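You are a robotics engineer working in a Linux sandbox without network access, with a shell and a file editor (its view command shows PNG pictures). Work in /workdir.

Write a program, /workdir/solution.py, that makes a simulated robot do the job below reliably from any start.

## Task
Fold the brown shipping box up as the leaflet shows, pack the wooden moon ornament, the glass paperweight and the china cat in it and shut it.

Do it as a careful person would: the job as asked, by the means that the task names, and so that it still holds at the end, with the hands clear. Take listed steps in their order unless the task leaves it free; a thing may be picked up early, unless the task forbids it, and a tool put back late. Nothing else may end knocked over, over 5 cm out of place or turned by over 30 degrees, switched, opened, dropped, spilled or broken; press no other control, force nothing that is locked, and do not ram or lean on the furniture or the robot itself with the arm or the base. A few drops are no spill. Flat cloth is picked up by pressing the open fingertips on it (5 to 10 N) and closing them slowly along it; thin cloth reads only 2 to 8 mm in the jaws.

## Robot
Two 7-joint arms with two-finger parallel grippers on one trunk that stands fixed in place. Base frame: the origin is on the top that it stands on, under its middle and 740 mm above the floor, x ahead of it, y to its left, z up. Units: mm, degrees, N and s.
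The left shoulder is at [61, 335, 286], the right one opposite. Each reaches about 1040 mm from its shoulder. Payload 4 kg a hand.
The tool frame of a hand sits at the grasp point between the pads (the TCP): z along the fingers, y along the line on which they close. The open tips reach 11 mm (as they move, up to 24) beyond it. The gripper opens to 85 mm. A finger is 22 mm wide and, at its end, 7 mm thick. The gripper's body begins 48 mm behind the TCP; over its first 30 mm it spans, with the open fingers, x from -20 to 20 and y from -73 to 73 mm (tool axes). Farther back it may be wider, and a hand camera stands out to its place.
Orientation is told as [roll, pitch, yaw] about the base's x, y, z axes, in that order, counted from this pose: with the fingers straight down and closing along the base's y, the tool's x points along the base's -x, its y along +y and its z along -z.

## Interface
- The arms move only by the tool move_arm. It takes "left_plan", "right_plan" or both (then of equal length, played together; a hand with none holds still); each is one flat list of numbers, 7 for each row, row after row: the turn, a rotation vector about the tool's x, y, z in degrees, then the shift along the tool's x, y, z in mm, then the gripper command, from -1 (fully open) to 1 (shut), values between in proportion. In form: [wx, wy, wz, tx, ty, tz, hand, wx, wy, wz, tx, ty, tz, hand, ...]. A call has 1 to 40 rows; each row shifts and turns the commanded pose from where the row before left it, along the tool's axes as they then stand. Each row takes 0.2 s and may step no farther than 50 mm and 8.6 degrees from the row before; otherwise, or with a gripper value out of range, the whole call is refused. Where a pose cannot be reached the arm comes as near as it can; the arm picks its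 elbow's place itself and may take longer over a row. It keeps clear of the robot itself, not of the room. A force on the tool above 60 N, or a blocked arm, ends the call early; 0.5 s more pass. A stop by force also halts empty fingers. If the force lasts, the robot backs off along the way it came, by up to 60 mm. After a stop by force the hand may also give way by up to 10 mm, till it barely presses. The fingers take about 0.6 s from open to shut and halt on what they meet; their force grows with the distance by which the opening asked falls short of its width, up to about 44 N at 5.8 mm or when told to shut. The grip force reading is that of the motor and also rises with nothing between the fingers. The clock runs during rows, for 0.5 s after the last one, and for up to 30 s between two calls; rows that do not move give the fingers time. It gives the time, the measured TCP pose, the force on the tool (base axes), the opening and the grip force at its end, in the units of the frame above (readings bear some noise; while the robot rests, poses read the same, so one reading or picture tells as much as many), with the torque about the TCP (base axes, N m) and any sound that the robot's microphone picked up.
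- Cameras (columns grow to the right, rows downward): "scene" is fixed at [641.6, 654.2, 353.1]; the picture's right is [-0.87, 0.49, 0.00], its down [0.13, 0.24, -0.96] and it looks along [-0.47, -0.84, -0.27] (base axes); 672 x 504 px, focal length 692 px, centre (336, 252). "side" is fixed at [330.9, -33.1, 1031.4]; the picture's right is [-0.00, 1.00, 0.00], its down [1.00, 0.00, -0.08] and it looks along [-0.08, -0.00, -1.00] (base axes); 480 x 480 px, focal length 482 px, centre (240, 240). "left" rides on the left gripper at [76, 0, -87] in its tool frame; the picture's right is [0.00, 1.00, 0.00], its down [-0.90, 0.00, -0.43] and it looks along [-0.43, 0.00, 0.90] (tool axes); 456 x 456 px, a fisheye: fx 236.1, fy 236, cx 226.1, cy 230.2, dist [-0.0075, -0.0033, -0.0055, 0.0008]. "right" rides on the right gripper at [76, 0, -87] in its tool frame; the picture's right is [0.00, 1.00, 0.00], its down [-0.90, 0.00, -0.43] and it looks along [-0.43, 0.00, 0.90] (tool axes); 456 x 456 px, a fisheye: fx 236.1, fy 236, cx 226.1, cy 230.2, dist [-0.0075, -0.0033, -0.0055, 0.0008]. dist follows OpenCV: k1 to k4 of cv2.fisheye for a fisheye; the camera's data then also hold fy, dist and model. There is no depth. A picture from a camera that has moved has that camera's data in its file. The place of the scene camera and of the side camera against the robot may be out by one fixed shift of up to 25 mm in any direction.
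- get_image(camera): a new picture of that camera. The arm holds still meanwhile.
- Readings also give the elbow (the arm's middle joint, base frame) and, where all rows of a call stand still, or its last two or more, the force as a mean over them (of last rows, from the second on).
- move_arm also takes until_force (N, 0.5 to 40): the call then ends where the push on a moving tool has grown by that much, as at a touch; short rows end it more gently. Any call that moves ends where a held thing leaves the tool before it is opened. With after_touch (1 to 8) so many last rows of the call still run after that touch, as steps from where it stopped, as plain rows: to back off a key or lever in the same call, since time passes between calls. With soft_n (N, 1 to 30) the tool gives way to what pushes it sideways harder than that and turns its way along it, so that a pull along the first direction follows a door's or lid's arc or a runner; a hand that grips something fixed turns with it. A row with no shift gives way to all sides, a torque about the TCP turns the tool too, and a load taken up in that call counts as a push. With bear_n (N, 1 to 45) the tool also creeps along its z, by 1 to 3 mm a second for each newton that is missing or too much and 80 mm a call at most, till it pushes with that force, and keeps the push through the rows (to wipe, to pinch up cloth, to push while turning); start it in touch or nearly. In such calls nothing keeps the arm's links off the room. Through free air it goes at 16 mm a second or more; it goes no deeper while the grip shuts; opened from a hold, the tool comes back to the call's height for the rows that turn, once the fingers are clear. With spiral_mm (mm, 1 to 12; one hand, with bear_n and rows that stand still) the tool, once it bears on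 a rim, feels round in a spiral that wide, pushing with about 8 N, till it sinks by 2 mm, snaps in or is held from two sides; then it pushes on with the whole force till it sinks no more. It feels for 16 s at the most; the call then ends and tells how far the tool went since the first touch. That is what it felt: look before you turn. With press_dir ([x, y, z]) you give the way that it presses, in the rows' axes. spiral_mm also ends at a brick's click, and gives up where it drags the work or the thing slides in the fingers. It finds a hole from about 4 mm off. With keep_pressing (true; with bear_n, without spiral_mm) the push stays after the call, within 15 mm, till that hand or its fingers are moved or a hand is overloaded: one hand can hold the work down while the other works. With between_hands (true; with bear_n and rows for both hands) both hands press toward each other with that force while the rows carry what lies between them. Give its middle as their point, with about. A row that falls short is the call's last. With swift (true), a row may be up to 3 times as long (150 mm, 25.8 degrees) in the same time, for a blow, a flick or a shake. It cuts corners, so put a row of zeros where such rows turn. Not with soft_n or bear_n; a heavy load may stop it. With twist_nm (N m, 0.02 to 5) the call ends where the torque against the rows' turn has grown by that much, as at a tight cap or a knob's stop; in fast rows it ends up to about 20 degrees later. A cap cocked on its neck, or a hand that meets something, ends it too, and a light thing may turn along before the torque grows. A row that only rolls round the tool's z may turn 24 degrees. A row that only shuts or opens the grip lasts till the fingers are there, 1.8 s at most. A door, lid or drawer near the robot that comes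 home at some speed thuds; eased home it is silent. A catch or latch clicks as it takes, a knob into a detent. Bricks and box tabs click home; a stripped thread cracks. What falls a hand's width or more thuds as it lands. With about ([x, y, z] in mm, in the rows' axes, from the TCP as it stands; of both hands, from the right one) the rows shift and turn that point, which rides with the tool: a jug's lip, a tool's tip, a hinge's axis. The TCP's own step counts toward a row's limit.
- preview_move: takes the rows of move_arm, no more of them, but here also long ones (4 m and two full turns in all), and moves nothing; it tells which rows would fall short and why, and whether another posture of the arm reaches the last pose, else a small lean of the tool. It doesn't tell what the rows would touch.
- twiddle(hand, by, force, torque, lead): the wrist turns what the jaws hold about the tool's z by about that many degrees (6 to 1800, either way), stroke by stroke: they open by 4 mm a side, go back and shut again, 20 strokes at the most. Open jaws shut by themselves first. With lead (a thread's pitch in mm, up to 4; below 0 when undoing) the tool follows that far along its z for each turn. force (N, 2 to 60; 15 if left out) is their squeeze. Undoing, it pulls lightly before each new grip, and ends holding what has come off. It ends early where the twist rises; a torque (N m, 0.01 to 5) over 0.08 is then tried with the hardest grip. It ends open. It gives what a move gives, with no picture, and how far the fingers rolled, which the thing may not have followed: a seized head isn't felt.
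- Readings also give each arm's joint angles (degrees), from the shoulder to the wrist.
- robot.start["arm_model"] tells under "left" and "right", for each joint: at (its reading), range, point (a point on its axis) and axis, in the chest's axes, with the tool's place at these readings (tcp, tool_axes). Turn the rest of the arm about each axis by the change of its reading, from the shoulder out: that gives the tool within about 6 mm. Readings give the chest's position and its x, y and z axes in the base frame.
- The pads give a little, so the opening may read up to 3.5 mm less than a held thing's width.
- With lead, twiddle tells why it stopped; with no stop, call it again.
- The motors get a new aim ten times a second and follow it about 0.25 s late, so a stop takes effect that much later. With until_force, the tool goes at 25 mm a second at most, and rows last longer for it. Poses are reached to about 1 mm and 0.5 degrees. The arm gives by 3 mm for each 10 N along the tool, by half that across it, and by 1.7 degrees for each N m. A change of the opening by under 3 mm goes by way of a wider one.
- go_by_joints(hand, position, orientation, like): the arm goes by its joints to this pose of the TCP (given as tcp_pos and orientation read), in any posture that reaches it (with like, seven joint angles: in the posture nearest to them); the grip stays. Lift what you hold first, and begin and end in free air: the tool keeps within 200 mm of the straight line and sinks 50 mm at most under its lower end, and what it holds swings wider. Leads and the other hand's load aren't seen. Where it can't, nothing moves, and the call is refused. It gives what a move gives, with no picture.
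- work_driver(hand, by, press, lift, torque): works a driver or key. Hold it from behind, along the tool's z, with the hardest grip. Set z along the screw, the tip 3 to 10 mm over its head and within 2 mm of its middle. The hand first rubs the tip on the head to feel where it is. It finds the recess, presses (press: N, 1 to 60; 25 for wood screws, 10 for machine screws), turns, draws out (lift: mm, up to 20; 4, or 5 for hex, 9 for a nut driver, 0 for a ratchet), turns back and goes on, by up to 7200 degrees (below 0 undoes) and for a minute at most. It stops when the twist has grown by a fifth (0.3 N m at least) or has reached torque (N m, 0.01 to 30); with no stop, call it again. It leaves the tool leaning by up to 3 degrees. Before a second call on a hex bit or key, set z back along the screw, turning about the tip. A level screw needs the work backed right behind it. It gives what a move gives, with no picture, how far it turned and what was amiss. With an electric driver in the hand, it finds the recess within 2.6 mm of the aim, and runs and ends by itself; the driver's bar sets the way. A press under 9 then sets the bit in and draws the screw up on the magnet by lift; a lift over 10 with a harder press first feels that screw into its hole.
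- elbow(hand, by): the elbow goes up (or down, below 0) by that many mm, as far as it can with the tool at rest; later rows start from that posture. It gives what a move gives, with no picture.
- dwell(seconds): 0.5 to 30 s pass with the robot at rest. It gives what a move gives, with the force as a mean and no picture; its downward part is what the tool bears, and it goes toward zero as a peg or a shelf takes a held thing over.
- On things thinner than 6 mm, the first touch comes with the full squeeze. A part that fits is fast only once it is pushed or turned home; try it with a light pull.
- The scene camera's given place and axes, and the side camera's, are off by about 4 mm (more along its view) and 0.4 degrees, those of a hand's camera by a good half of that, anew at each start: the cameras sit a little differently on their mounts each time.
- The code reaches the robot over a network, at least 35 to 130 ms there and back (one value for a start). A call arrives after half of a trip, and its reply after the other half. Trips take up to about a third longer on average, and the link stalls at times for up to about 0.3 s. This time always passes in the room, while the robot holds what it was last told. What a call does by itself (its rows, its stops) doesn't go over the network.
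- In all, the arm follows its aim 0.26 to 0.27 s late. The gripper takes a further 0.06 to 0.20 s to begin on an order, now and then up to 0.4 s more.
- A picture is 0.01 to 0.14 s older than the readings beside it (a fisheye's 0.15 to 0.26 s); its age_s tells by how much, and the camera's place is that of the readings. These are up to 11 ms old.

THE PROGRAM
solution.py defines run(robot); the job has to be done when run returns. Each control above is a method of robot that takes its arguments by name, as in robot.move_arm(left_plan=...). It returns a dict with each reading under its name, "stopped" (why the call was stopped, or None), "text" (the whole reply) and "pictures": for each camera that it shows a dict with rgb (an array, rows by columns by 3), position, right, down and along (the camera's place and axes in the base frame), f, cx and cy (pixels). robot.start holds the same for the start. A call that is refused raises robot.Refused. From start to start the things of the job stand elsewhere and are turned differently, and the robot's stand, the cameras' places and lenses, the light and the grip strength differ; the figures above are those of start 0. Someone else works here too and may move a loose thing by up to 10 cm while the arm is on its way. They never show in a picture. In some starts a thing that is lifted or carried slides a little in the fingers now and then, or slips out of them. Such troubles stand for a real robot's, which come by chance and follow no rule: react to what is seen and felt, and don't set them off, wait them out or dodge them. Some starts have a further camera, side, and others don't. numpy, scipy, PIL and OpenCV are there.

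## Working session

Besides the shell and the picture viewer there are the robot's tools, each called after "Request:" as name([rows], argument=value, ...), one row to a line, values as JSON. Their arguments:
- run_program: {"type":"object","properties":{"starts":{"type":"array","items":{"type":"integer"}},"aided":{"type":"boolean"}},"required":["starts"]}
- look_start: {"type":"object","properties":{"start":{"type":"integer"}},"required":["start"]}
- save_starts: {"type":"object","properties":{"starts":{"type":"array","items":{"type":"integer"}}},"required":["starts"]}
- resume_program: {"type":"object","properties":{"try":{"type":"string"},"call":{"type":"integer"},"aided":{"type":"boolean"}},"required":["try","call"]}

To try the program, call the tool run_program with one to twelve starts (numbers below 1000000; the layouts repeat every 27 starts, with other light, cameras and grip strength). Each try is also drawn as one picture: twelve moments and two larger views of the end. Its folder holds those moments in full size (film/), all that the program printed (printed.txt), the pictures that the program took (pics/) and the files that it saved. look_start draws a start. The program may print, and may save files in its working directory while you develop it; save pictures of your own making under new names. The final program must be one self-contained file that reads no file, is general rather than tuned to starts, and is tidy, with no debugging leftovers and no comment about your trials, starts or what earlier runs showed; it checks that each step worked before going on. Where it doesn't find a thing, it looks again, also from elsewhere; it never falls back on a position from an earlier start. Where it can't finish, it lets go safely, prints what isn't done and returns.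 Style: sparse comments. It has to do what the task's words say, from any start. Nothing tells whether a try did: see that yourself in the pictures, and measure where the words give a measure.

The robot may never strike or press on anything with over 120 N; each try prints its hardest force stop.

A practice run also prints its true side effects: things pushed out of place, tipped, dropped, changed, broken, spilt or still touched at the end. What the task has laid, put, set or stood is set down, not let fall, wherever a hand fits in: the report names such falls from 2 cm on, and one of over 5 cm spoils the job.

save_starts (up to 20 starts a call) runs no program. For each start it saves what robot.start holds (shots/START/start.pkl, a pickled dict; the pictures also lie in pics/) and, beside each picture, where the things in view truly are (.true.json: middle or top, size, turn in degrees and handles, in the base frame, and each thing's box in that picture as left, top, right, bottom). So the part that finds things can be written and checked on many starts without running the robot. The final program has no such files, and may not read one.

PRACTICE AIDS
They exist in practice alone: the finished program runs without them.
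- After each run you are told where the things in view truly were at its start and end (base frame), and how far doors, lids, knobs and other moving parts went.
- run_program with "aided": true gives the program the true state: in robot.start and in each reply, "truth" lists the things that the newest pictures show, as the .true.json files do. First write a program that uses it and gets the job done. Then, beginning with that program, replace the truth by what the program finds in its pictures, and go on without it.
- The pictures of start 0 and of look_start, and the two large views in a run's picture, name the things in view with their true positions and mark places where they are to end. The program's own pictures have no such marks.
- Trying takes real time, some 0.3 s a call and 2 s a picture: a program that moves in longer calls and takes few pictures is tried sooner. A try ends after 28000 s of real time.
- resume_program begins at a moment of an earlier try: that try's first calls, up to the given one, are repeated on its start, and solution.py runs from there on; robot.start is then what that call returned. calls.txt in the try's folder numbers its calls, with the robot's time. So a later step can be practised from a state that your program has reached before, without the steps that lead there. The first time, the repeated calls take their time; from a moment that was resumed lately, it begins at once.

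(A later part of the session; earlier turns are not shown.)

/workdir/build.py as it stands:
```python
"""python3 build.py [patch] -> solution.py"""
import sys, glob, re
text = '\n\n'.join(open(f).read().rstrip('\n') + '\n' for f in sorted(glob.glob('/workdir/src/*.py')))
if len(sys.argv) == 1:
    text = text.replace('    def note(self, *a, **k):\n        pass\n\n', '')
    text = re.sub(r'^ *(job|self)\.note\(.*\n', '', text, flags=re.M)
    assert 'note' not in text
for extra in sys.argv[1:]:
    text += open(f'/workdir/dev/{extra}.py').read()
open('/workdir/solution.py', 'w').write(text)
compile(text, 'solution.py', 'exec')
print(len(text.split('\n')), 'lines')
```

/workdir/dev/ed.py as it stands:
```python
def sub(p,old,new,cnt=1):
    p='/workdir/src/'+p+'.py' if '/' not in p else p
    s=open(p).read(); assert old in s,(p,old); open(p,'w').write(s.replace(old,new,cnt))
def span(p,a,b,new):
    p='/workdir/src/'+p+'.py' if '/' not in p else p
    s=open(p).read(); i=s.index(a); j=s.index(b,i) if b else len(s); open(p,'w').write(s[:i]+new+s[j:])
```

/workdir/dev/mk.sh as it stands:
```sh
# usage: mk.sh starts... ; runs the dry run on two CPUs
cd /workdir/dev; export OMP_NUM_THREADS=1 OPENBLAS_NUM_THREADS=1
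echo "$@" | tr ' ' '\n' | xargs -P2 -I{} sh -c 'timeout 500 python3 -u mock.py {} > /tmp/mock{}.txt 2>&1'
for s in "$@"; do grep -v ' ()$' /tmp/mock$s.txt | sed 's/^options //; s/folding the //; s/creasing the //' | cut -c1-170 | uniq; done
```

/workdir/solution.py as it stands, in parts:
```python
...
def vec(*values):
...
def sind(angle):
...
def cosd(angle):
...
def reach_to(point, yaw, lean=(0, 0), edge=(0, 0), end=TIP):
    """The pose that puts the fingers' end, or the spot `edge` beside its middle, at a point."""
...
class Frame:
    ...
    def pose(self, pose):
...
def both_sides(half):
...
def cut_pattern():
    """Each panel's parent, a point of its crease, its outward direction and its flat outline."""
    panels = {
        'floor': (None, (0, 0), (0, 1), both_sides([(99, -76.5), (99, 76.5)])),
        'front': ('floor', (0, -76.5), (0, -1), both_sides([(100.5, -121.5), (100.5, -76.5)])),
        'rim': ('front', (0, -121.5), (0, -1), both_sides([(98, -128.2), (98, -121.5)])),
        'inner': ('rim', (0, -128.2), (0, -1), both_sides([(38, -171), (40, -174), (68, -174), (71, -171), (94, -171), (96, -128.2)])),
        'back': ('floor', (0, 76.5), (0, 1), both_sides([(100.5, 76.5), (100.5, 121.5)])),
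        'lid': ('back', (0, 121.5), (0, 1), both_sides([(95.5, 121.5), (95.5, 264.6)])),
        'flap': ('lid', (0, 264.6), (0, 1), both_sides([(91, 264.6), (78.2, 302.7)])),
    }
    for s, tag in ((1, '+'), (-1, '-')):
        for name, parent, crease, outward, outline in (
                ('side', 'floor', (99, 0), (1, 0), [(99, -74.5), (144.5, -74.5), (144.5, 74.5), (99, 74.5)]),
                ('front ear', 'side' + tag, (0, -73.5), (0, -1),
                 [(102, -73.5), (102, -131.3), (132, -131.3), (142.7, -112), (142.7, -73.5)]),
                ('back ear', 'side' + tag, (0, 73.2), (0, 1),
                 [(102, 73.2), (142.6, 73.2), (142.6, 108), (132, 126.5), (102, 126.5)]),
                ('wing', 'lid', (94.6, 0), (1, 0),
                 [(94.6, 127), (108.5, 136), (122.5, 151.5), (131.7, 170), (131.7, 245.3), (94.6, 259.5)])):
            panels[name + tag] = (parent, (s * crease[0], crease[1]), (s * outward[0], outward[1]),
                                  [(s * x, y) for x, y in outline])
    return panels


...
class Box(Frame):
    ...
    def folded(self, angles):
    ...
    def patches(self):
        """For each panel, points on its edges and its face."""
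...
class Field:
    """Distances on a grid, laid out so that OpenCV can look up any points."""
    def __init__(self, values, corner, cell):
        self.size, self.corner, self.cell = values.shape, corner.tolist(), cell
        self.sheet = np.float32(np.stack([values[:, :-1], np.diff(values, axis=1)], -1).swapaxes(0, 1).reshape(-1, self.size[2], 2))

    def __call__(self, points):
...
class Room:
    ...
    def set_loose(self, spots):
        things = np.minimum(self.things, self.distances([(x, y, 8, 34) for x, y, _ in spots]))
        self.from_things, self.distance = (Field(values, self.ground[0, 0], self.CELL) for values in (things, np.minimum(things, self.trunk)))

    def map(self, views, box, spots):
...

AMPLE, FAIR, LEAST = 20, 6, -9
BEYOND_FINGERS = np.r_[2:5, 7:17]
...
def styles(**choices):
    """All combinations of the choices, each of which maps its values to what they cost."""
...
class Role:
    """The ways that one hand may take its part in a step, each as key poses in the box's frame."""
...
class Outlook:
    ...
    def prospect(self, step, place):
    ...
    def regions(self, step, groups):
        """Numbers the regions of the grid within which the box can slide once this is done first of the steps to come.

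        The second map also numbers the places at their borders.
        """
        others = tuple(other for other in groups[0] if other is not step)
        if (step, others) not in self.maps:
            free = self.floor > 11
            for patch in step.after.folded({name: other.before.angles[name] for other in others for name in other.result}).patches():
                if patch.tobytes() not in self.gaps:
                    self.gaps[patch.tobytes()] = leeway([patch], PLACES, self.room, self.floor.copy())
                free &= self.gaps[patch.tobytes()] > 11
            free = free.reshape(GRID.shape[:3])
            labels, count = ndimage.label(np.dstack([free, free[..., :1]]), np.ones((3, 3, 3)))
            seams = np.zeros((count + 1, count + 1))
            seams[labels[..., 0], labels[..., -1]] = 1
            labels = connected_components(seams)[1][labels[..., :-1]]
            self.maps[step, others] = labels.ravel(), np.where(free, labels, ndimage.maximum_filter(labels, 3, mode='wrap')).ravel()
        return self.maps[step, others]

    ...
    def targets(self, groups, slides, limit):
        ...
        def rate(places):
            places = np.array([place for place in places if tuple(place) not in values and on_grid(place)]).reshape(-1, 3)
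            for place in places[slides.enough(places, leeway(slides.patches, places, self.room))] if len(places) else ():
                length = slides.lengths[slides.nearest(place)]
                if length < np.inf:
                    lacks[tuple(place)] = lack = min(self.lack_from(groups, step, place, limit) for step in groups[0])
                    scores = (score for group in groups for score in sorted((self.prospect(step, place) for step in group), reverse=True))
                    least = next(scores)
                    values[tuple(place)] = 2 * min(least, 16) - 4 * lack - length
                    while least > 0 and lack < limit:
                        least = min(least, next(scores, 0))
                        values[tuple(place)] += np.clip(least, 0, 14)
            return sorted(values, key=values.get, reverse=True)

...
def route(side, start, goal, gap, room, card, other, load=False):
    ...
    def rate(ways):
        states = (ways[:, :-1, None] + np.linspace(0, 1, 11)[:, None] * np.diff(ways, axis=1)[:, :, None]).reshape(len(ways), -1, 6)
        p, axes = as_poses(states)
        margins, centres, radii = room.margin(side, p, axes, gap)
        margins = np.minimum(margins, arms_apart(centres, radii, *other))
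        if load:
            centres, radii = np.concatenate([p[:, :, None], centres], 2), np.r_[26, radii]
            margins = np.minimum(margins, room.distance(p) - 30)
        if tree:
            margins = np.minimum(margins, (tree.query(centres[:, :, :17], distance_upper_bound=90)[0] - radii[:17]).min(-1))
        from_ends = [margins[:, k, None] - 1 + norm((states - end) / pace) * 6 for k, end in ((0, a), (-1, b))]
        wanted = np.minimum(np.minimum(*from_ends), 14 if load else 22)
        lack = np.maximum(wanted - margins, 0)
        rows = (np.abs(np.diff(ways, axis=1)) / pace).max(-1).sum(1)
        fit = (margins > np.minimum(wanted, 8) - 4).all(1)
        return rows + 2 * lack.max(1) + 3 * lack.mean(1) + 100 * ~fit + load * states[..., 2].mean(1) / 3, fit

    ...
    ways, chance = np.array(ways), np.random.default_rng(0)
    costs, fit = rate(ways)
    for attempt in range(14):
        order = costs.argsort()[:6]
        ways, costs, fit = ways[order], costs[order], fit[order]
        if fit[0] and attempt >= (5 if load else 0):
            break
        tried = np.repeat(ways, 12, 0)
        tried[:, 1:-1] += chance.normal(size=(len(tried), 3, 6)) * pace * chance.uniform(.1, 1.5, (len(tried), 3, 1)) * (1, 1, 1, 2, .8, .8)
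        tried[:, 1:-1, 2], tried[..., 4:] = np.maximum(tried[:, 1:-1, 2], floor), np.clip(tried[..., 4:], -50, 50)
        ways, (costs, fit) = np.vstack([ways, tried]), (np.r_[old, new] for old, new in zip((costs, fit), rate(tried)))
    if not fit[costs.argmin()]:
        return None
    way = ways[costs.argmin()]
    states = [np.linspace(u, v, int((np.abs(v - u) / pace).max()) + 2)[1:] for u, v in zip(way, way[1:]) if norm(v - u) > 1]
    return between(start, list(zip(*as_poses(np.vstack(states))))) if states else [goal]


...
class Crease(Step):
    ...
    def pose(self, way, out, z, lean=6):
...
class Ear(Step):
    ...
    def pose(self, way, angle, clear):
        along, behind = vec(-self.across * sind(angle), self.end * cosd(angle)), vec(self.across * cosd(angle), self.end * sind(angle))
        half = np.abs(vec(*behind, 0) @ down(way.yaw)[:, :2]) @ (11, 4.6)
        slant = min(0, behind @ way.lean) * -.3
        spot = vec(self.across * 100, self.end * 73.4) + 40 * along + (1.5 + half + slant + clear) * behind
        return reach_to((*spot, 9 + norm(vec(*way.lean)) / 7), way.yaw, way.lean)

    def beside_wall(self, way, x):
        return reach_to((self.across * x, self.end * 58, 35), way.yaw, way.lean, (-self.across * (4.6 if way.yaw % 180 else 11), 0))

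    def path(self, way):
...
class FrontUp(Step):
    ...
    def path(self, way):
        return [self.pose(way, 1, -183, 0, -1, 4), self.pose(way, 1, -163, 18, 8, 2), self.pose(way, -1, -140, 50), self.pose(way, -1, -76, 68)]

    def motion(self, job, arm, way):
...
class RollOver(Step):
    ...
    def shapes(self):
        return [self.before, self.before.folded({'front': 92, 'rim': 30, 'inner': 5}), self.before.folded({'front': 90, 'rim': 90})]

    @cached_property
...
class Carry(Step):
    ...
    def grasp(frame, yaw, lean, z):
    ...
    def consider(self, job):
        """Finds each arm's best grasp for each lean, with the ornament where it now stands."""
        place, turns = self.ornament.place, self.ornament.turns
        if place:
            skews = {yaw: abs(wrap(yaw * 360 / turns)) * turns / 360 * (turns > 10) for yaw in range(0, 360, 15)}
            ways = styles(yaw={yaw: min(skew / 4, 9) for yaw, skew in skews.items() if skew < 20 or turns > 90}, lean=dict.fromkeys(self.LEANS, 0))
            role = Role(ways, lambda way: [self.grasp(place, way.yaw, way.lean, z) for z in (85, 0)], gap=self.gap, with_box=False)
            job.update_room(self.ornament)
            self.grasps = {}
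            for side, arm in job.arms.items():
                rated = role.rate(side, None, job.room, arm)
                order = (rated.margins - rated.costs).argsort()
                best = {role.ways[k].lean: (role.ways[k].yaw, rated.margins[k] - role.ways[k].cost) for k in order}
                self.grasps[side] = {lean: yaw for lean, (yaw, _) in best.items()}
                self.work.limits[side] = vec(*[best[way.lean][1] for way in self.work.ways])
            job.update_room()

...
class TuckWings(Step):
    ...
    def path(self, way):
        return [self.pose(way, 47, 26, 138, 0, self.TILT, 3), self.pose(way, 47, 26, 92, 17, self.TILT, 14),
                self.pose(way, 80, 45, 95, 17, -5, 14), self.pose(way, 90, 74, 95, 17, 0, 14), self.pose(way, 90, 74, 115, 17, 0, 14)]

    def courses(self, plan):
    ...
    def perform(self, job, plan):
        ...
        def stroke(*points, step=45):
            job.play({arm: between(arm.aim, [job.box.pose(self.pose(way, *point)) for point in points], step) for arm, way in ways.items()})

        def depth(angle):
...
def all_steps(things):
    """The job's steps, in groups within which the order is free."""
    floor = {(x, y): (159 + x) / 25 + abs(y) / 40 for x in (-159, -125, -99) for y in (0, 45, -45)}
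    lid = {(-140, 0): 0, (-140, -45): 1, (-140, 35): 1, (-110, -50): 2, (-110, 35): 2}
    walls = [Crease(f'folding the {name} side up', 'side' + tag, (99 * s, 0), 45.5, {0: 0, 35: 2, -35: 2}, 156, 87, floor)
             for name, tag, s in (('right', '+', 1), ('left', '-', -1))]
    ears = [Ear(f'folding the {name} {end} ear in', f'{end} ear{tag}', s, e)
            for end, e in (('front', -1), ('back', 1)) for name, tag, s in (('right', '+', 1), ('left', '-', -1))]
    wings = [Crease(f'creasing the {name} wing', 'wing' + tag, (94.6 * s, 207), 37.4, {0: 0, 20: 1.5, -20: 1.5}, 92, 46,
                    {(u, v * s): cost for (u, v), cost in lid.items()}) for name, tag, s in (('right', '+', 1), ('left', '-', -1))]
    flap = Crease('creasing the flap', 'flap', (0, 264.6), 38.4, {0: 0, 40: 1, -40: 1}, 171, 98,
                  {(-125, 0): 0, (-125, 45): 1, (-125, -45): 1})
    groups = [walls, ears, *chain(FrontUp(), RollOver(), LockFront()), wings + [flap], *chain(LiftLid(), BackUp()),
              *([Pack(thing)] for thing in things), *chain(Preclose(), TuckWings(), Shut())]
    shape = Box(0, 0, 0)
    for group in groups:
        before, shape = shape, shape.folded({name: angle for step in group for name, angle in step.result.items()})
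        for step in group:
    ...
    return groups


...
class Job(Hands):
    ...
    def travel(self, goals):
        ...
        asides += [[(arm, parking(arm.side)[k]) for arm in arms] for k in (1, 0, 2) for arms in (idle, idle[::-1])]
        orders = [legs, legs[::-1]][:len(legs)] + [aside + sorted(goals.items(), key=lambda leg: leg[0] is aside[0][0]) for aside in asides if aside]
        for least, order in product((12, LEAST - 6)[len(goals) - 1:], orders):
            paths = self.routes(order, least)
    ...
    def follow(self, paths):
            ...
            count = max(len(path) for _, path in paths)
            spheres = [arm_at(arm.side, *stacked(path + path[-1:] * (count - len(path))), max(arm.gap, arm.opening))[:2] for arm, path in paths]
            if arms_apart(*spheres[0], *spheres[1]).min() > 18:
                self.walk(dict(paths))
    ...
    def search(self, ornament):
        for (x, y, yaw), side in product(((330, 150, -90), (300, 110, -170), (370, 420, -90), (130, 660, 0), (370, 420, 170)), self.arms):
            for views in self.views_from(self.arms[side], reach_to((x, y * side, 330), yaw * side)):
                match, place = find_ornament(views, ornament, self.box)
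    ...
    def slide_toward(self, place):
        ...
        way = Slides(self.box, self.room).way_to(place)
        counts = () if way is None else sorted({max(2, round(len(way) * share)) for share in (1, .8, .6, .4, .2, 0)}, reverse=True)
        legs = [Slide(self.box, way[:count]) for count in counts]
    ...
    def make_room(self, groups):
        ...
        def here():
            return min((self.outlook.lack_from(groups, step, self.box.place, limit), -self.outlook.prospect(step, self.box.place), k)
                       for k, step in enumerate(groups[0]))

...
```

```bash
cd /workdir/dev; cat > e.py <<'EOF'
from ed import *
sub('f_plan','AMPLE, FAIR, LEAST = 20, 6, -9','AMPLE, LEAST = 20, -9')
sub('b_model',"(0, -1), both_sides([(38, -171),","(0, -1),\n                  both_sides([(38, -171),")
sub('d_room','''        self.sheet = np.float32(np.stack([values[:, :-1], np.diff(values, axis=1)], -1).swapaxes(0, 1).reshape(-1, self.size[2], 2))
''','''        with_slopes = np.stack([values[:, :-1], np.diff(values, axis=1)], -1)
        self.sheet = np.float32(with_slopes.swapaxes(0, 1).reshape(-1, self.size[2], 2))
''')
sub('d_room','''        self.from_things, self.distance = (Field(values, self.ground[0, 0], self.CELL) for values in (things, np.minimum(things, self.trunk)))
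''','''        self.from_things = Field(things, self.ground[0, 0], self.CELL)
        self.distance = Field(np.minimum(things, self.trunk), self.ground[0, 0], self.CELL)
''')
sub('f_plan','''            for patch in step.after.folded({name: other.before.angles[name] for other in others for name in other.result}).patches():
''','''            undone = {name: other.before.angles[name] for other in others for name in other.result}
            for patch in step.after.folded(undone).patches():
''')
sub('f_plan','''            self.maps[step, others] = labels.ravel(), np.where(free, labels, ndimage.maximum_filter(labels, 3, mode='wrap')).ravel()
''','''            bordered = np.where(free, labels, ndimage.maximum_filter(labels, 3, mode='wrap'))
            self.maps[step, others] = labels.ravel(), bordered.ravel()
''')
sub('f_plan','(score for group in groups for score in sorted(','(score for group in groups\n                              for score in sorted(')
sub('f_plan','''        states = (ways[:, :-1, None] + np.linspace(0, 1, 11)[:, None] * np.diff(ways, axis=1)[:, :, None]).reshape(len(ways), -1, 6)
''','''        progress = np.linspace(0, 1, 11)[:, None] * np.diff(ways, axis=1)[:, :, None]
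        states = (ways[:, :-1, None] + progress).reshape(len(ways), -1, 6)
''')
sub('f_plan','''        tried[:, 1:-1] += chance.normal(size=(len(tried), 3, 6)) * pace * chance.uniform(.1, 1.5, (len(tried), 3, 1)) * (1, 1, 1, 2, .8, .8)
''','''        nudges = chance.normal(size=(len(tried), 3, 6)) * chance.uniform(.1, 1.5, (len(tried), 3, 1))
        tried[:, 1:-1] += nudges * pace * (1, 1, 1, 2, .8, .8)
''')
sub('g_steps','''        along, behind = vec(-self.across * sind(angle), self.end * cosd(angle)), vec(self.across * cosd(angle), self.end * sind(angle))
''','''        along = vec(-self.across * sind(angle), self.end * cosd(angle))
        behind = vec(self.across * cosd(angle), self.end * sind(angle))
''')
sub('g_steps','''        return reach_to((self.across * x, self.end * 58, 35), way.yaw, way.lean, (-self.across * (4.6 if way.yaw % 180 else 11), 0))
''','''        half = 4.6 if way.yaw % 180 else 11
        return reach_to((self.across * x, self.end * 58, 35), way.yaw, way.lean, (-self.across * half, 0))
''')
sub('g_steps','self.pose(way, 1, -163, 18, 8, 2), self.pose','self.pose(way, 1, -163, 18, 8, 2),\n                self.pose')
sub('g_steps',"'rim': 30, 'inner': 5}), self.before","'rim': 30, 'inner': 5}),\n                self.before")
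sub('g_steps','''            ways = styles(yaw={yaw: min(skew / 4, 9) for yaw, skew in skews.items() if skew < 20 or turns > 90}, lean=dict.fromkeys(self.LEANS, 0))
            role = Role(ways, lambda way: [self.grasp(place, way.yaw, way.lean, z) for z in (85, 0)], gap=self.gap, with_box=False)
''','''            yaws = {yaw: min(skew / 4, 9) for yaw, skew in skews.items() if skew < 20 or turns > 90}
            role = Role(styles(yaw=yaws, lean=dict.fromkeys(self.LEANS, 0)),
                        lambda way: [self.grasp(place, way.yaw, way.lean, z) for z in (85, 0)], gap=self.gap, with_box=False)
''')
sub('g_steps','self.pose(way, 90, 74, 95, 17, 0, 14), self.pose','self.pose(way, 90, 74, 95, 17, 0, 14),\n                self.pose')
sub('g_steps','for point in points], step) for arm, way in ways.items()})','for point in points], step)\n                      for arm, way in ways.items()})')
sub('g_steps',"(('right', '+', 1), ('left', '-', -1))","sides",99)
sub('g_steps',"    floor = {(x, y): (159","    sides = ('right', '+', 1), ('left', '-', -1)\n    floor = {(x, y): (159")
sub('h_job','''        orders = [legs, legs[::-1]][:len(legs)] + [aside''','''        orders = [legs, legs[::-1]][:len(legs)]
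        orders += [aside''')
sub('h_job','max(arm.gap, arm.opening))[:2] for arm, path in paths]','max(arm.gap, arm.opening))[:2]\n                       for arm, path in paths]')
sub('h_job','''        for (x, y, yaw), side in product(((330, 150, -90), (300, 110, -170), (370, 420, -90), (130, 660, 0), (370, 420, 170)), self.arms):
''','''        lookouts = (330, 150, -90), (300, 110, -170), (370, 420, -90), (130, 660, 0), (370, 420, 170)
        for (x, y, yaw), side in product(lookouts, self.arms):
''')
sub('h_job','''        counts = () if way is None else sorted(''','''        if way is None:
            return False
        counts = sorted(''')
sub('h_job','self.box.place, limit), -self.outlook.prospect(step, self.box.place), k)\n                       for k','self.box.place, limit),\n                        -self.outlook.prospect(step, self.box.place), k) for k')
EOF
python3 e.py; cd ..; python3 build.py; python3 dev/lint.py; cp solution.py dev/clean_v1.py; bash dev/mk.sh 1 6 | tail -12;  python3 build.py patch
```

```text
2375 lines
once run
once numpy
once __call__
long []
comments 19
FileNotFoundError: [Errno 2] No such file or directory: '/workdir/runs/048_start1/survey.pkl'
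Traceback (most recent call last):
  File "/workdir/dev/mock.py", line 67, in <module>
    t0=time.time(); j=Mock(st); G['Job']=lambda r:j; print('==',st,st%27); run(None)
                      ~~~~^^^^
  File "/workdir/dev/mock.py", line 14, in __init__
    D,T=sv.load(48 if s.saved else start); s.start=start
        ~~~~~~~^^^^^^^^^^^^^^^^^^^^^^^^^^
  File "/workdir/dev/sv.py", line 4, in load
    D,T=pickle.load(open(f'/workdir/runs/048_start{s}/survey.pkl','rb')); return D,T
                    ~~~~^^^^^^^^^^^^^^^^^^^^^^^^^^^^^^^^^^^^^^^^^^^^^^^
FileNotFoundError: [Errno 2] No such file or directory: '/workdir/runs/048_start6/survey.pkl'
2472 lines
```

Request:
run_program(starts=[163,166,168,169,171,173,175,176,177,178,180,184], aided=true)

```text
start 163: the program ran to its end; ended at 997 s after 707 calls; force stops 1, the hardest at 60 N; side effects: none; picture: runs/084_start163/film.png
truly, at the start (base frame, mm): brown shipping box middle [178.0, -163.0, 2.0], turned 7.0 degrees; wooden moon ornament middle [281.0, 380.0, 14.0], turned 143.0 degrees; brown shipping box inside top [178.0, -161.0, 3.0], turned 7.0 degrees; glass paperweight middle [90.0, 206.0, 16.0], turned 151.0 degrees; china cat middle [184.0, 238.0, 14.0], turned -65.0 degrees; brown shipping box right back ear middle [286.0, -50.0, 2.0], turned to 0.0 degrees (shut 90.0, open 0.0); brown shipping box right lid wing middle [265.0, 45.0, 2.0], turned to 0.0 degrees (shut 90.0, open 0.0); brown shipping box right side middle [299.0, -148.0, 2.0], turned to 0.0 degrees (shut 90.0, open 0.0); brown shipping box back wall middle [166.0, -65.0, 2.0], turned to -0.0 degrees (shut 90.0, open 0.0); brown shipping box right front ear middle [312.0, -249.0, 2.0], turned to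 -0.0 degrees (shut 90.0, open 0.0); brown shipping box lid middle [154.0, 29.0, 2.0], turned to 0.0 degrees (shut 90.0, open 0.0); small dome middle [265.0, 595.0, 26.0], turned 90.0 degrees; model tree middle [185.0, 520.0, 22.0], turned 90.0 degrees; brown shipping box lid flap middle [143.0, 117.0, 2.0], turned to 0.0 degrees (shut 90.0, open 0.0); brown shipping box front wall middle [191.0, -262.0, 2.0], turned to -0.0 degrees (shut 90.0, open 0.0); large dome middle [185.0, 595.0, 30.0], turned 90.0 degrees
truly, at the end (base frame, mm): brown shipping box middle [265.0, -138.0, 2.0], turned -12.0 degrees; wooden moon ornament middle [207.0, -145.0, 17.0], turned 77.0 degrees; brown shipping box inside top [265.0, -136.0, 3.0], turned -12.0 degrees; glass paperweight middle [317.0, -167.0, 19.0], turned 161.0 degrees; china cat middle [267.0, -106.0, 17.0], turned -19.0 degrees; brown shipping box lid middle [266.0, -133.0, 43.0], turned to 92.6 degrees (shut 90.0, open 0.0); brown shipping box wall top middle [249.0, -209.0, 47.0], turned to 84.7 degrees (shut 90.0, open 0.0); brown shipping box right lid wing middle [358.0, -155.0, 26.0], turned to 87.6 degrees (shut 90.0, open 0.0); brown shipping box right side middle [361.0, -158.0, 24.0], turned to 89.9 degrees (shut 90.0, open 0.0); brown shipping box inner wall middle [250.0, -206.0, 25.0], turned to 94.3 degrees (shut 90.0, open 0.0); brown shipping box front wall middle [248.0, -213.0, 24.0], turned to 89.4 degrees (shut 90.0, open 0.0); brown shipping box right back ear middle [352.0, -81.0, 24.0], turned to 89.7 degrees (shut 90.0, open 0.0); brown shipping box lid flap middle [251.0, -199.0, 22.0], turned to 97.9 degrees (shut 90.0, open 0.0); brown shipping box back wall middle [281.0, -63.0, 24.0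], turned to 90.2 degrees (shut 90.0, open 0.0); brown shipping box left front ear middle [180.0, -195.0, 24.0], turned to 89.6 degrees (shut 90.0, open 0.0); brown shipping box left lid wing middle [172.0, -115.0, 26.0], turned to 87.6 degrees (shut 90.0, open 0.0)
truly, parts that move: brown shipping box right back ear turns from 90 (shut) to 0 (open) degrees: 0 at the start, -54.9 to 157.1 on the way, 89.7 at the end; brown shipping box right lid wing turns from 90 (shut) to 0 (open) degrees: 0 at the start, 0 to 99 on the way, 87.6 at the end; brown shipping box right side turns from 90 (shut) to 0 (open) degrees: 0 at the start, 0 to 153.4 on the way, 89.9 at the end; brown shipping box back wall turns from 90 (shut) to 0 (open) degrees: -0 at the start, -0.7 to 90.6 on the way, 90.2 at the end; brown shipping box right front ear turns from 90 (shut) to 0 (open) degrees: -0 at the start, -54.9 to 153.8 on the way, 89.6 at the end; brown shipping box lid turns from 90 (shut) to 0 (open) degrees: 0 at the start, -2.4 to 92.6 on the way, 92.6 at the end; brown shipping box lid flap turns from 90 (shut) to 0 (open) degrees: 0 at the start, 0 to 171.2 on the way, 97.9 at the end; brown shipping box front wall turns from 90 (shut) to 0 (open) degrees: -0 at the start, -0.7 to 90.7 on the way, 89.4 at the end
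While raising the back: stopped in row 6 (left hand): the force on the tool passed its limit at 60 N (the readings are from after the stop); the commanded pose is now the measured one.
The box is folded, packed and shut.

start 166: the program ran to its end; ended at 906 s after 637 calls; force stops 0; side effects: none; picture: runs/084_start166/film.png
truly, at the start (base frame, mm): brown shipping box middle [154.0, 132.0, 2.0], turned -10.0 degrees; wooden moon ornament middle [91.0, 579.0, 14.0], turned 130.0 degrees; brown shipping box inside top [155.0, 133.0, 3.0], turned -10.0 degrees; glass paperweight middle [19.0, 476.0, 16.0], turned 49.0 degrees; china cat middle [206.0, 512.0, 14.0], turned -51.0 degrees; brown shipping box right side middle [274.0, 111.0, 2.0], turned to 0.0 degrees (shut 90.0, open 0.0); brown shipping box right front ear middle [257.0, 11.0, 2.0], turned to -0.0 degrees (shut 90.0, open 0.0); brown shipping box right back ear middle [290.0, 209.0, 2.0], turned to 0.0 degrees (shut 90.0, open 0.0); brown shipping box front wall middle [138.0, 34.0, 2.0], turned to -0.0 degrees (shut 90.0, open 0.0); brown shipping box wall top middle [133.0, 8.0, 2.0], turned to -0.0 degrees (shut 90.0, open 0.0); brown shipping box lid flap middle [201.0, 411.0, 2.0], turned to 0.0 degrees (shut 90.0, open 0.0); brown shipping box right lid wing middle [297.0, 307.0, 2.0], turned to 0.0 degrees (shut 90.0, open 0.0); brown shipping box inner wall middle [129.0, -17.0, 2.0], turned to 0.0 degrees (shut 90.0, open 0.0); brown shipping box back wall middle [171.0, 230.0, 2.0], turned to -0.0 degrees (shut 90.0, open 0.0); small dome middle [215.0, 845.0, 26.0], turned 90.0 degrees; model tree middle [135.0, 770.0, 22.0], turned 90.0 degrees
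truly, at the end (base frame, mm): brown shipping box middle [241.0, 111.0, 2.0], turned 178.0 degrees; wooden moon ornament middle [297.0, 126.0, 17.0], turned -2.0 degrees; brown shipping box inside top [241.0, 109.0, 3.0], turned 178.0 degrees; glass paperweight middle [189.0, 128.0, 19.0], turned -34.0 degrees; china cat middle [233.0, 81.0, 17.0], turned 165.0 degrees; brown shipping box wall top middle [244.0, 184.0, 47.0], turned to 90.4 degrees (shut 90.0, open 0.0); brown shipping box lid middle [241.0, 106.0, 44.0], turned to 91.9 degrees (shut 90.0, open 0.0); brown shipping box left front ear middle [314.0, 181.0, 24.0], turned to 89.6 degrees (shut 90.0, open 0.0); brown shipping box left lid wing middle [336.0, 105.0, 26.0], turned to 87.6 degrees (shut 90.0, open 0.0); brown shipping box left side middle [340.0, 107.0, 24.0], turned to 89.6 degrees (shut 90.0, open 0.0); brown shipping box inner wall middle [244.0, 180.0, 24.0], turned to 88.7 degrees (shut 90.0, open 0.0); brown shipping box front wall middle [244.0, 187.0, 24.0], turned to 89.3 degrees (shut 90.0, open 0.0); brown shipping box lid flap middle [243.0, 174.0, 23.0], turned to 98.2 degrees (shut 90.0, open 0.0); brown shipping box left back ear middle [312.0, 35.0, 24.0], turned to 90.0 degrees (shut 90.0, open 0.0); brown shipping box right front ear middle [173.0, 187.0, 24.0], turned to 89.6 degrees (shut 90.0, open 0.0); brown shipping box back wall middle [238.0, 34.0, 24.0], turned to 90.5 degrees (shut 90.0, open 0.0)
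truly, parts that move: brown shipping box right side turns from 90 (shut) to 0 (open) degrees: 0 at the start, 0 to 156 on the way, 89.7 at the end; brown shipping box right front ear turns from 90 (shut) to 0 (open) degrees: -0 at the start, -63.6 to 151.3 on the way, 89.6 at the end; brown shipping box right back ear turns from 90 (shut) to 0 (open) degrees: 0 at the start, -63.5 to 151.5 on the way, 89.9 at the end; brown shipping box front wall turns from 90 (shut) to 0 (open) degrees: -0 at the start, -0 to 90.7 on the way, 89.3 at the end; brown shipping box wall top turns from 90 (shut) to 0 (open) degrees: -0 at the start, -0 to 94.3 on the way, 90.4 at the end; brown shipping box lid flap turns from 90 (shut) to 0 (open) degrees: 0 at the start, 0 to 172 on the way, 98.2 at the end; brown shipping box right lid wing turns from 90 (shut) to 0 (open) degrees: 0 at the start, 0 to 95.1 on the way, 87.6 at the end; brown shipping box inner wall turns from 90 (shut) to 0 (open) degrees: 0 at the start, 0 to 109.6 on the way, 88.7 at the end
The box is folded, packed and shut.

start 168: the program ran to its end; ended at 1091 s after 755 calls; force stops 0; side effects: none; picture: runs/084_start168/film.png
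truly, at the start (base frame, mm): brown shipping box middle [250.0, 250.0, 2.0], turned -177.0 degrees; wooden moon ornament middle [255.0, -220.0, 14.0], turned -137.0 degrees; brown shipping box inside top [251.0, 248.0, 3.0], turned -177.0 degrees; glass paperweight middle [101.0, -130.0, 16.0], turned -104.0 degrees; china cat middle [-6.0, -211.0, 14.0], turned 166.0 degrees; leaflet middle [503.0, 151.0, 133.0], turned -94.0 degrees; brown shipping box left lid wing middle [373.0, 60.0, 2.0], turned to 0.0 degrees (shut 90.0, open 0.0); brown shipping box lid flap middle [266.0, -32.0, 2.0], turned to 0.0 degrees (shut 90.0, open 0.0); brown shipping box left side middle [372.0, 257.0, 2.0], turned to 0.0 degrees (shut 90.0, open 0.0); brown shipping box lid middle [261.0, 57.0, 2.0], turned to 0.0 degrees (shut 90.0, open 0.0); brown shipping box left front ear middle [366.0, 358.0, 2.0], turned to -0.0 degrees (shut 90.0, open 0.0); brown shipping box left back ear middle [377.0, 158.0, 2.0], turned to 0.0 degrees (shut 90.0, open 0.0); brown shipping box back wall middle [256.0, 151.0, 2.0], turned to -0.0 degrees (shut 90.0, open 0.0); brown shipping box front wall middle [245.0, 349.0, 2.0], turned to -0.0 degrees (shut 90.0, open 0.0); brown shipping box wall top middle [244.0, 375.0, 2.0], turned to -0.0 degrees (shut 90.0, open 0.0); brown shipping box right lid wing middle [150.0, 48.0, 2.0], turned to 0.0 degrees (shut 90.0, open 0.0)
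truly, at the end (base frame, mm): brown shipping box middle [236.0, -85.0, 2.0], turned 145.0 degrees; wooden moon ornament middle [290.0, -101.0, 17.0], turned 146.0 degrees; brown shipping box inside top [235.0, -86.0, 3.0], turned 145.0 degrees; glass paperweight middle [202.0, -42.0, 19.0], turned 31.0 degrees; china cat middle [217.0, -110.0, 17.0], turned 128.0 degrees; leaflet middle [503.0, 151.0, 133.0], turned -94.0 degrees; brown shipping box left lid wing middle [312.0, -141.0, 26.0], turned to 87.6 degrees (shut 90.0, open 0.0); brown shipping box left side middle [317.0, -141.0, 24.0], turned to 89.8 degrees (shut 90.0, open 0.0); brown shipping box lid middle [233.0, -89.0, 44.0], turned to 92.3 degrees (shut 90.0, open 0.0); brown shipping box left back ear middle [255.0, -187.0, 24.0], turned to 89.7 degrees (shut 90.0, open 0.0); brown shipping box wall top middle [278.0, -24.0, 47.0], turned to 89.8 degrees (shut 90.0, open 0.0); brown shipping box left front ear middle [335.0, -64.0, 24.0], turned to 89.6 degrees (shut 90.0, open 0.0); brown shipping box back wall middle [192.0, -148.0, 24.0], turned to 90.1 degrees (shut 90.0, open 0.0); brown shipping box lid flap middle [271.0, -34.0, 23.0], turned to 101.3 degrees (shut 90.0, open 0.0); brown shipping box inner wall middle [275.0, -27.0, 24.0], turned to 89.3 degrees (shut 90.0, open 0.0); brown shipping box front wall middle [279.0, -21.0, 24.0], turned to 89.3 degrees (shut 90.0, open 0.0)
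truly, parts that move: brown shipping box left lid wing turns from 90 (shut) to 0 (open) degrees: 0 at the start, 0 to 105.7 on the way, 87.6 at the end; brown shipping box lid flap turns from 90 (shut) to 0 (open) degrees: 0 at the start, 0 to 171.7 on the way, 101.3 at the end; brown shipping box left side turns from 90 (shut) to 0 (open) degrees: 0 at the start, 0 to 155.4 on the way, 89.8 at the end; brown shipping box lid turns from 90 (shut) to 0 (open) degrees: 0 at the start, -0.8 to 92.3 on the way, 92.3 at the end; brown shipping box left front ear turns from 90 (shut) to 0 (open) degrees: -0 at the start, -61.6 to 151.5 on the way, 89.6 at the end; brown shipping box left back ear turns from 90 (shut) to 0 (open) degrees: 0 at the start, -61.5 to 152 on the way, 89.7 at the end; brown shipping box back wall turns from 90 (shut) to 0 (open) degrees: -0 at the start, -1.5 to 90.6 on the way, 90.1 at the end; brown shipping box front wall turns from 90 (shut) to 0 (open) degrees: -0 at the start, -0 to 90.7 on the way, 89.3 at the end
While setting the wooden moon ornament aside: it was moved.
The box is folded, packed and shut.

start 169: the program ran to its end; ended at 1347 s after 1045 calls; force stops 0; side effects: none; picture: runs/084_start169/film.png
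truly, at the start (base frame, mm): brown shipping box middle [95.0, -178.0, 2.0], turned -172.0 degrees; wooden moon ornament middle [90.0, -566.0, 14.0], turned 3.0 degrees; brown shipping box inside top [95.0, -179.0, 3.0], turned -172.0 degrees; glass paperweight middle [257.0, -647.0, 16.0], turned -28.0 degrees; china cat middle [47.0, -660.0, 14.0], turned -49.0 degrees; leaflet middle [400.0, -162.0, 133.0], turned -93.0 degrees; wide tower middle [195.0, -820.0, 47.0], turned -90.0 degrees; model tree middle [115.0, -820.0, 22.0], turned -90.0 degrees; tall tower middle [275.0, -895.0, 39.0], turned -90.0 degrees; short tower middle [195.0, -895.0, 28.0], turned -90.0 degrees; large dome middle [115.0, -895.0, 30.0], turned -90.0 degrees; brown shipping box left front ear middle [201.0, -60.0, 2.0], turned to -0.0 degrees (shut 90.0, open 0.0); brown shipping box left side middle [215.0, -160.0, 2.0], turned to 0.0 degrees (shut 90.0, open 0.0); large dome middle [115.0, -970.0, 30.0], turned -90.0 degrees; small dome middle [35.0, -895.0, 26.0], turned -90.0 degrees; small dome middle [35.0, -970.0, 26.0], turned -90.0 degrees
truly, at the end (base frame, mm): brown shipping box middle [296.0, 234.0, 2.0], turned -177.0 degrees; wooden moon ornament middle [350.0, 256.0, 17.0], turned -87.0 degrees; brown shipping box inside top [296.0, 233.0, 3.0], turned -177.0 degrees; glass paperweight middle [242.0, 252.0, 19.0], turned 153.0 degrees; china cat middle [295.0, 206.0, 17.0], turned -9.0 degrees; leaflet middle [400.0, -162.0, 133.0], turned -93.0 degrees; brown shipping box lid middle [296.0, 230.0, 43.0], turned to 92.2 degrees (shut 90.0, open 0.0); brown shipping box back wall middle [300.0, 158.0, 24.0], turned to 90.5 degrees (shut 90.0, open 0.0);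 brown shipping box left back ear middle [373.0, 165.0, 24.0], turned to 90.0 degrees (shut 90.0, open 0.0); brown shipping box wall top middle [293.0, 308.0, 47.0], turned to 88.6 degrees (shut 90.0, open 0.0); brown shipping box left lid wing middle [391.0, 236.0, 26.0], turned to 87.6 degrees (shut 90.0, open 0.0); brown shipping box left side middle [395.0, 239.0, 24.0], turned to 89.6 degrees (shut 90.0, open 0.0); brown shipping box right back ear middle [226.0, 158.0, 24.0], turned to 90.0 degrees (shut 90.0, open 0.0); brown shipping box right lid wing middle [201.0, 227.0, 26.0], turned to 87.6 degrees (shut 90.0, open 0.0); brown shipping box inner wall middle [293.0, 304.0, 25.0], turned to 90.5 degrees (shut 90.0, open 0.0); brown shipping box lid flap middle [293.0, 298.0, 22.0], turned to 97.3 degrees (shut 90.0, open 0.0)
truly, parts that move: brown shipping box left front ear turns from 90 (shut) to 0 (open) degrees: -0 at the start, -49.5 to 169 on the way, 89.6 at the end; brown shipping box left side turns from 90 (shut) to 0 (open) degrees: 0 at the start, 0 to 151.9 on the way, 89.6 at the end; brown shipping box left lid wing turns from 90 (shut) to 0 (open) degrees: 0 at the start, 0 to 105.6 on the way, 87.6 at the end; brown shipping box lid flap turns from 90 (shut) to 0 (open) degrees: 0 at the start, 0 to 172 on the way, 97.3 at the end; brown shipping box lid turns from 90 (shut) to 0 (open) degrees: 0 at the start, -0.8 to 92.2 on the way, 92.2 at the end; brown shipping box left back ear turns from 90 (shut) to 0 (open) degrees: 0 at the start, -49.4 to 159.5 on the way, 90 at the end; brown shipping box back wall turns from 90 (shut) to 0 (open) degrees: -0 at the start, -0.5 to 90.6 on the way, 90.5 at the end; brown shipping box front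 wall turns from 90 (shut) to 0 (open) degrees: -0 at the start, -0.5 to 91.2 on the way, 89.3 at the end
While folding the right front ear in: a pose was out of reach.
While folding the right front ear in: a pose was out of reach.
While packing the glass paperweight: stopped in row 15 (right hand): the held thing left the tool; the commanded pose is now the measured one.
The box is folded, packed and shut.

start 171: the program ran to its end; ended at 958 s after 673 calls; force stops 0; side effects: none; picture: runs/084_start171/film.png
truly, at the start (base frame, mm): brown shipping box middle [189.0, 147.0, 2.0], turned -19.0 degrees; wooden moon ornament middle [40.0, 613.0, 14.0], turned 53.0 degrees; brown shipping box inside top [189.0, 148.0, 3.0], turned -19.0 degrees; glass paperweight middle [227.0, 727.0, 16.0], turned -92.0 degrees; china cat middle [152.0, 585.0, 14.0], turned -78.0 degrees; wide tower middle [105.0, 820.0, 47.0], turned 90.0 degrees; tall tower middle [25.0, 895.0, 39.0], turned 90.0 degrees; short tower middle [105.0, 895.0, 28.0], turned 90.0 degrees; model tree middle [185.0, 820.0, 22.0], turned 90.0 degrees; brown shipping box right front ear middle [271.0, 11.0, 2.0], turned to -0.0 degrees (shut 90.0, open 0.0); brown shipping box right side middle [304.0, 107.0, 2.0], turned to 0.0 degrees (shut 90.0, open 0.0); large dome middle [185.0, 895.0, 30.0], turned 90.0 degrees; large dome middle [185.0, 970.0, 30.0], turned 90.0 degrees; brown shipping box right back ear middle [336.0, 201.0, 2.0], turned to 0.0 degrees (shut 90.0, open 0.0); small dome middle [265.0, 895.0, 26.0], turned 90.0 degrees; leaflet middle [-174.0, 960.0, 133.0], turned 90.0 degrees
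truly, at the end (base frame, mm): brown shipping box middle [263.0, 55.0, 2.0], turned -176.0 degrees; wooden moon ornament middle [314.0, 77.0, 17.0], turned -85.0 degrees; brown shipping box inside top [263.0, 54.0, 3.0], turned -176.0 degrees; glass paperweight middle [208.0, 69.0, 19.0], turned -76.0 degrees; china cat middle [264.0, 24.0, 17.0], turned 174.0 degrees; brown shipping box wall top middle [258.0, 129.0, 47.0], turned to 88.3 degrees (shut 90.0, open 0.0); brown shipping box left front ear middle [328.0, 134.0, 24.0], turned to 89.6 degrees (shut 90.0, open 0.0); brown shipping box lid middle [263.0, 51.0, 46.0], turned to 90.1 degrees (shut 90.0, open 0.0); brown shipping box lid flap middle [259.0, 118.0, 27.0], turned to 100.9 degrees (shut 90.0, open 0.0); brown shipping box front wall middle [258.0, 132.0, 24.0], turned to 89.3 degrees (shut 90.0, open 0.0); brown shipping box inner wall middle [258.0, 125.0, 25.0], turned to 90.8 degrees (shut 90.0, open 0.0); brown shipping box left lid wing middle [358.0, 60.0, 29.0], turned to 87.6 degrees (shut 90.0, open 0.0); brown shipping box left side middle [362.0, 62.0, 24.0], turned to 89.9 degrees (shut 90.0, open 0.0); brown shipping box right front ear middle [187.0, 124.0, 24.0], turned to 89.6 degrees (shut 90.0, open 0.0); brown shipping box left back ear middle [341.0, -12.0, 24.0], turned to 90.0 degrees (shut 90.0, open 0.0); brown shipping box back wall middle [268.0, -21.0, 24.0], turned to 90.5 degrees (shut 90.0, open 0.0)
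truly, parts that move: brown shipping box right front ear turns from 90 (shut) to 0 (open) degrees: -0 at the start, -39.6 to 148.4 on the way, 89.6 at the end; brown shipping box right side turns from 90 (shut) to 0 (open) degrees: 0 at the start, 0 to 149.3 on the way, 89.1 at the end; brown shipping box right back ear turns from 90 (shut) to 0 (open) degrees: 0 at the start, -39.6 to 150.3 on the way, 90 at the end; brown shipping box lid flap turns from 90 (shut) to 0 (open) degrees: 0 at the start, 0 to 170.6 on the way, 100.9 at the end; brown shipping box lid turns from 90 (shut) to 0 (open) degrees: 0 at the start, -0.7 to 90.1 on the way, 90.1 at the end; brown shipping box left lid wing turns from 90 (shut) to 0 (open) degrees: 0 at the start, 0 to 106 on the way, 87.6 at the end; brown shipping box right lid wing turns from 90 (shut) to 0 (open) degrees: 0 at the start, 0 to 95.8 on the way, 87.4 at the end; brown shipping box back wall turns from 90 (shut) to 0 (open) degrees: -0 at the start, -0.5 to 90.6 on the way, 90.5 at the end
The box is folded, packed and shut.

start 173: the program ran to its end; ended at 1160 s after 954 calls; force stops 0; side effects: none; picture: runs/084_start173/film.png
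truly, at the start (base frame, mm): brown shipping box middle [145.0, 152.0, 2.0], turned 9.0 degrees; wooden moon ornament middle [3.0, 560.0, 14.0], turned 106.0 degrees; brown shipping box inside top [144.0, 154.0, 3.0], turned 9.0 degrees; glass paperweight middle [175.0, 494.0, 16.0], turned -104.0 degrees; china cat middle [152.0, 636.0, 14.0], turned 42.0 degrees; wide tower middle [5.0, 820.0, 47.0], turned 90.0 degrees; model tree middle [85.0, 820.0, 22.0], turned 90.0 degrees; large dome middle [85.0, 895.0, 30.0], turned 90.0 degrees; short tower middle [5.0, 895.0, 28.0], turned 90.0 degrees; small dome middle [165.0, 895.0, 26.0], turned 90.0 degrees; tall tower middle [-75.0, 895.0, 39.0], turned 90.0 degrees; brown shipping box right front ear middle [280.0, 70.0, 2.0], turned to -0.0 degrees (shut 90.0, open 0.0); large dome middle [85.0, 970.0, 30.0], turned 90.0 degrees; small dome middle [165.0, 970.0, 26.0], turned 90.0 degrees; brown shipping box right side middle [265.0, 171.0, 2.0], turned to 0.0 degrees (shut 90.0, open 0.0); brown shipping box wall top middle [164.0, 29.0, 2.0], turned to -0.0 degrees (shut 90.0, open 0.0)
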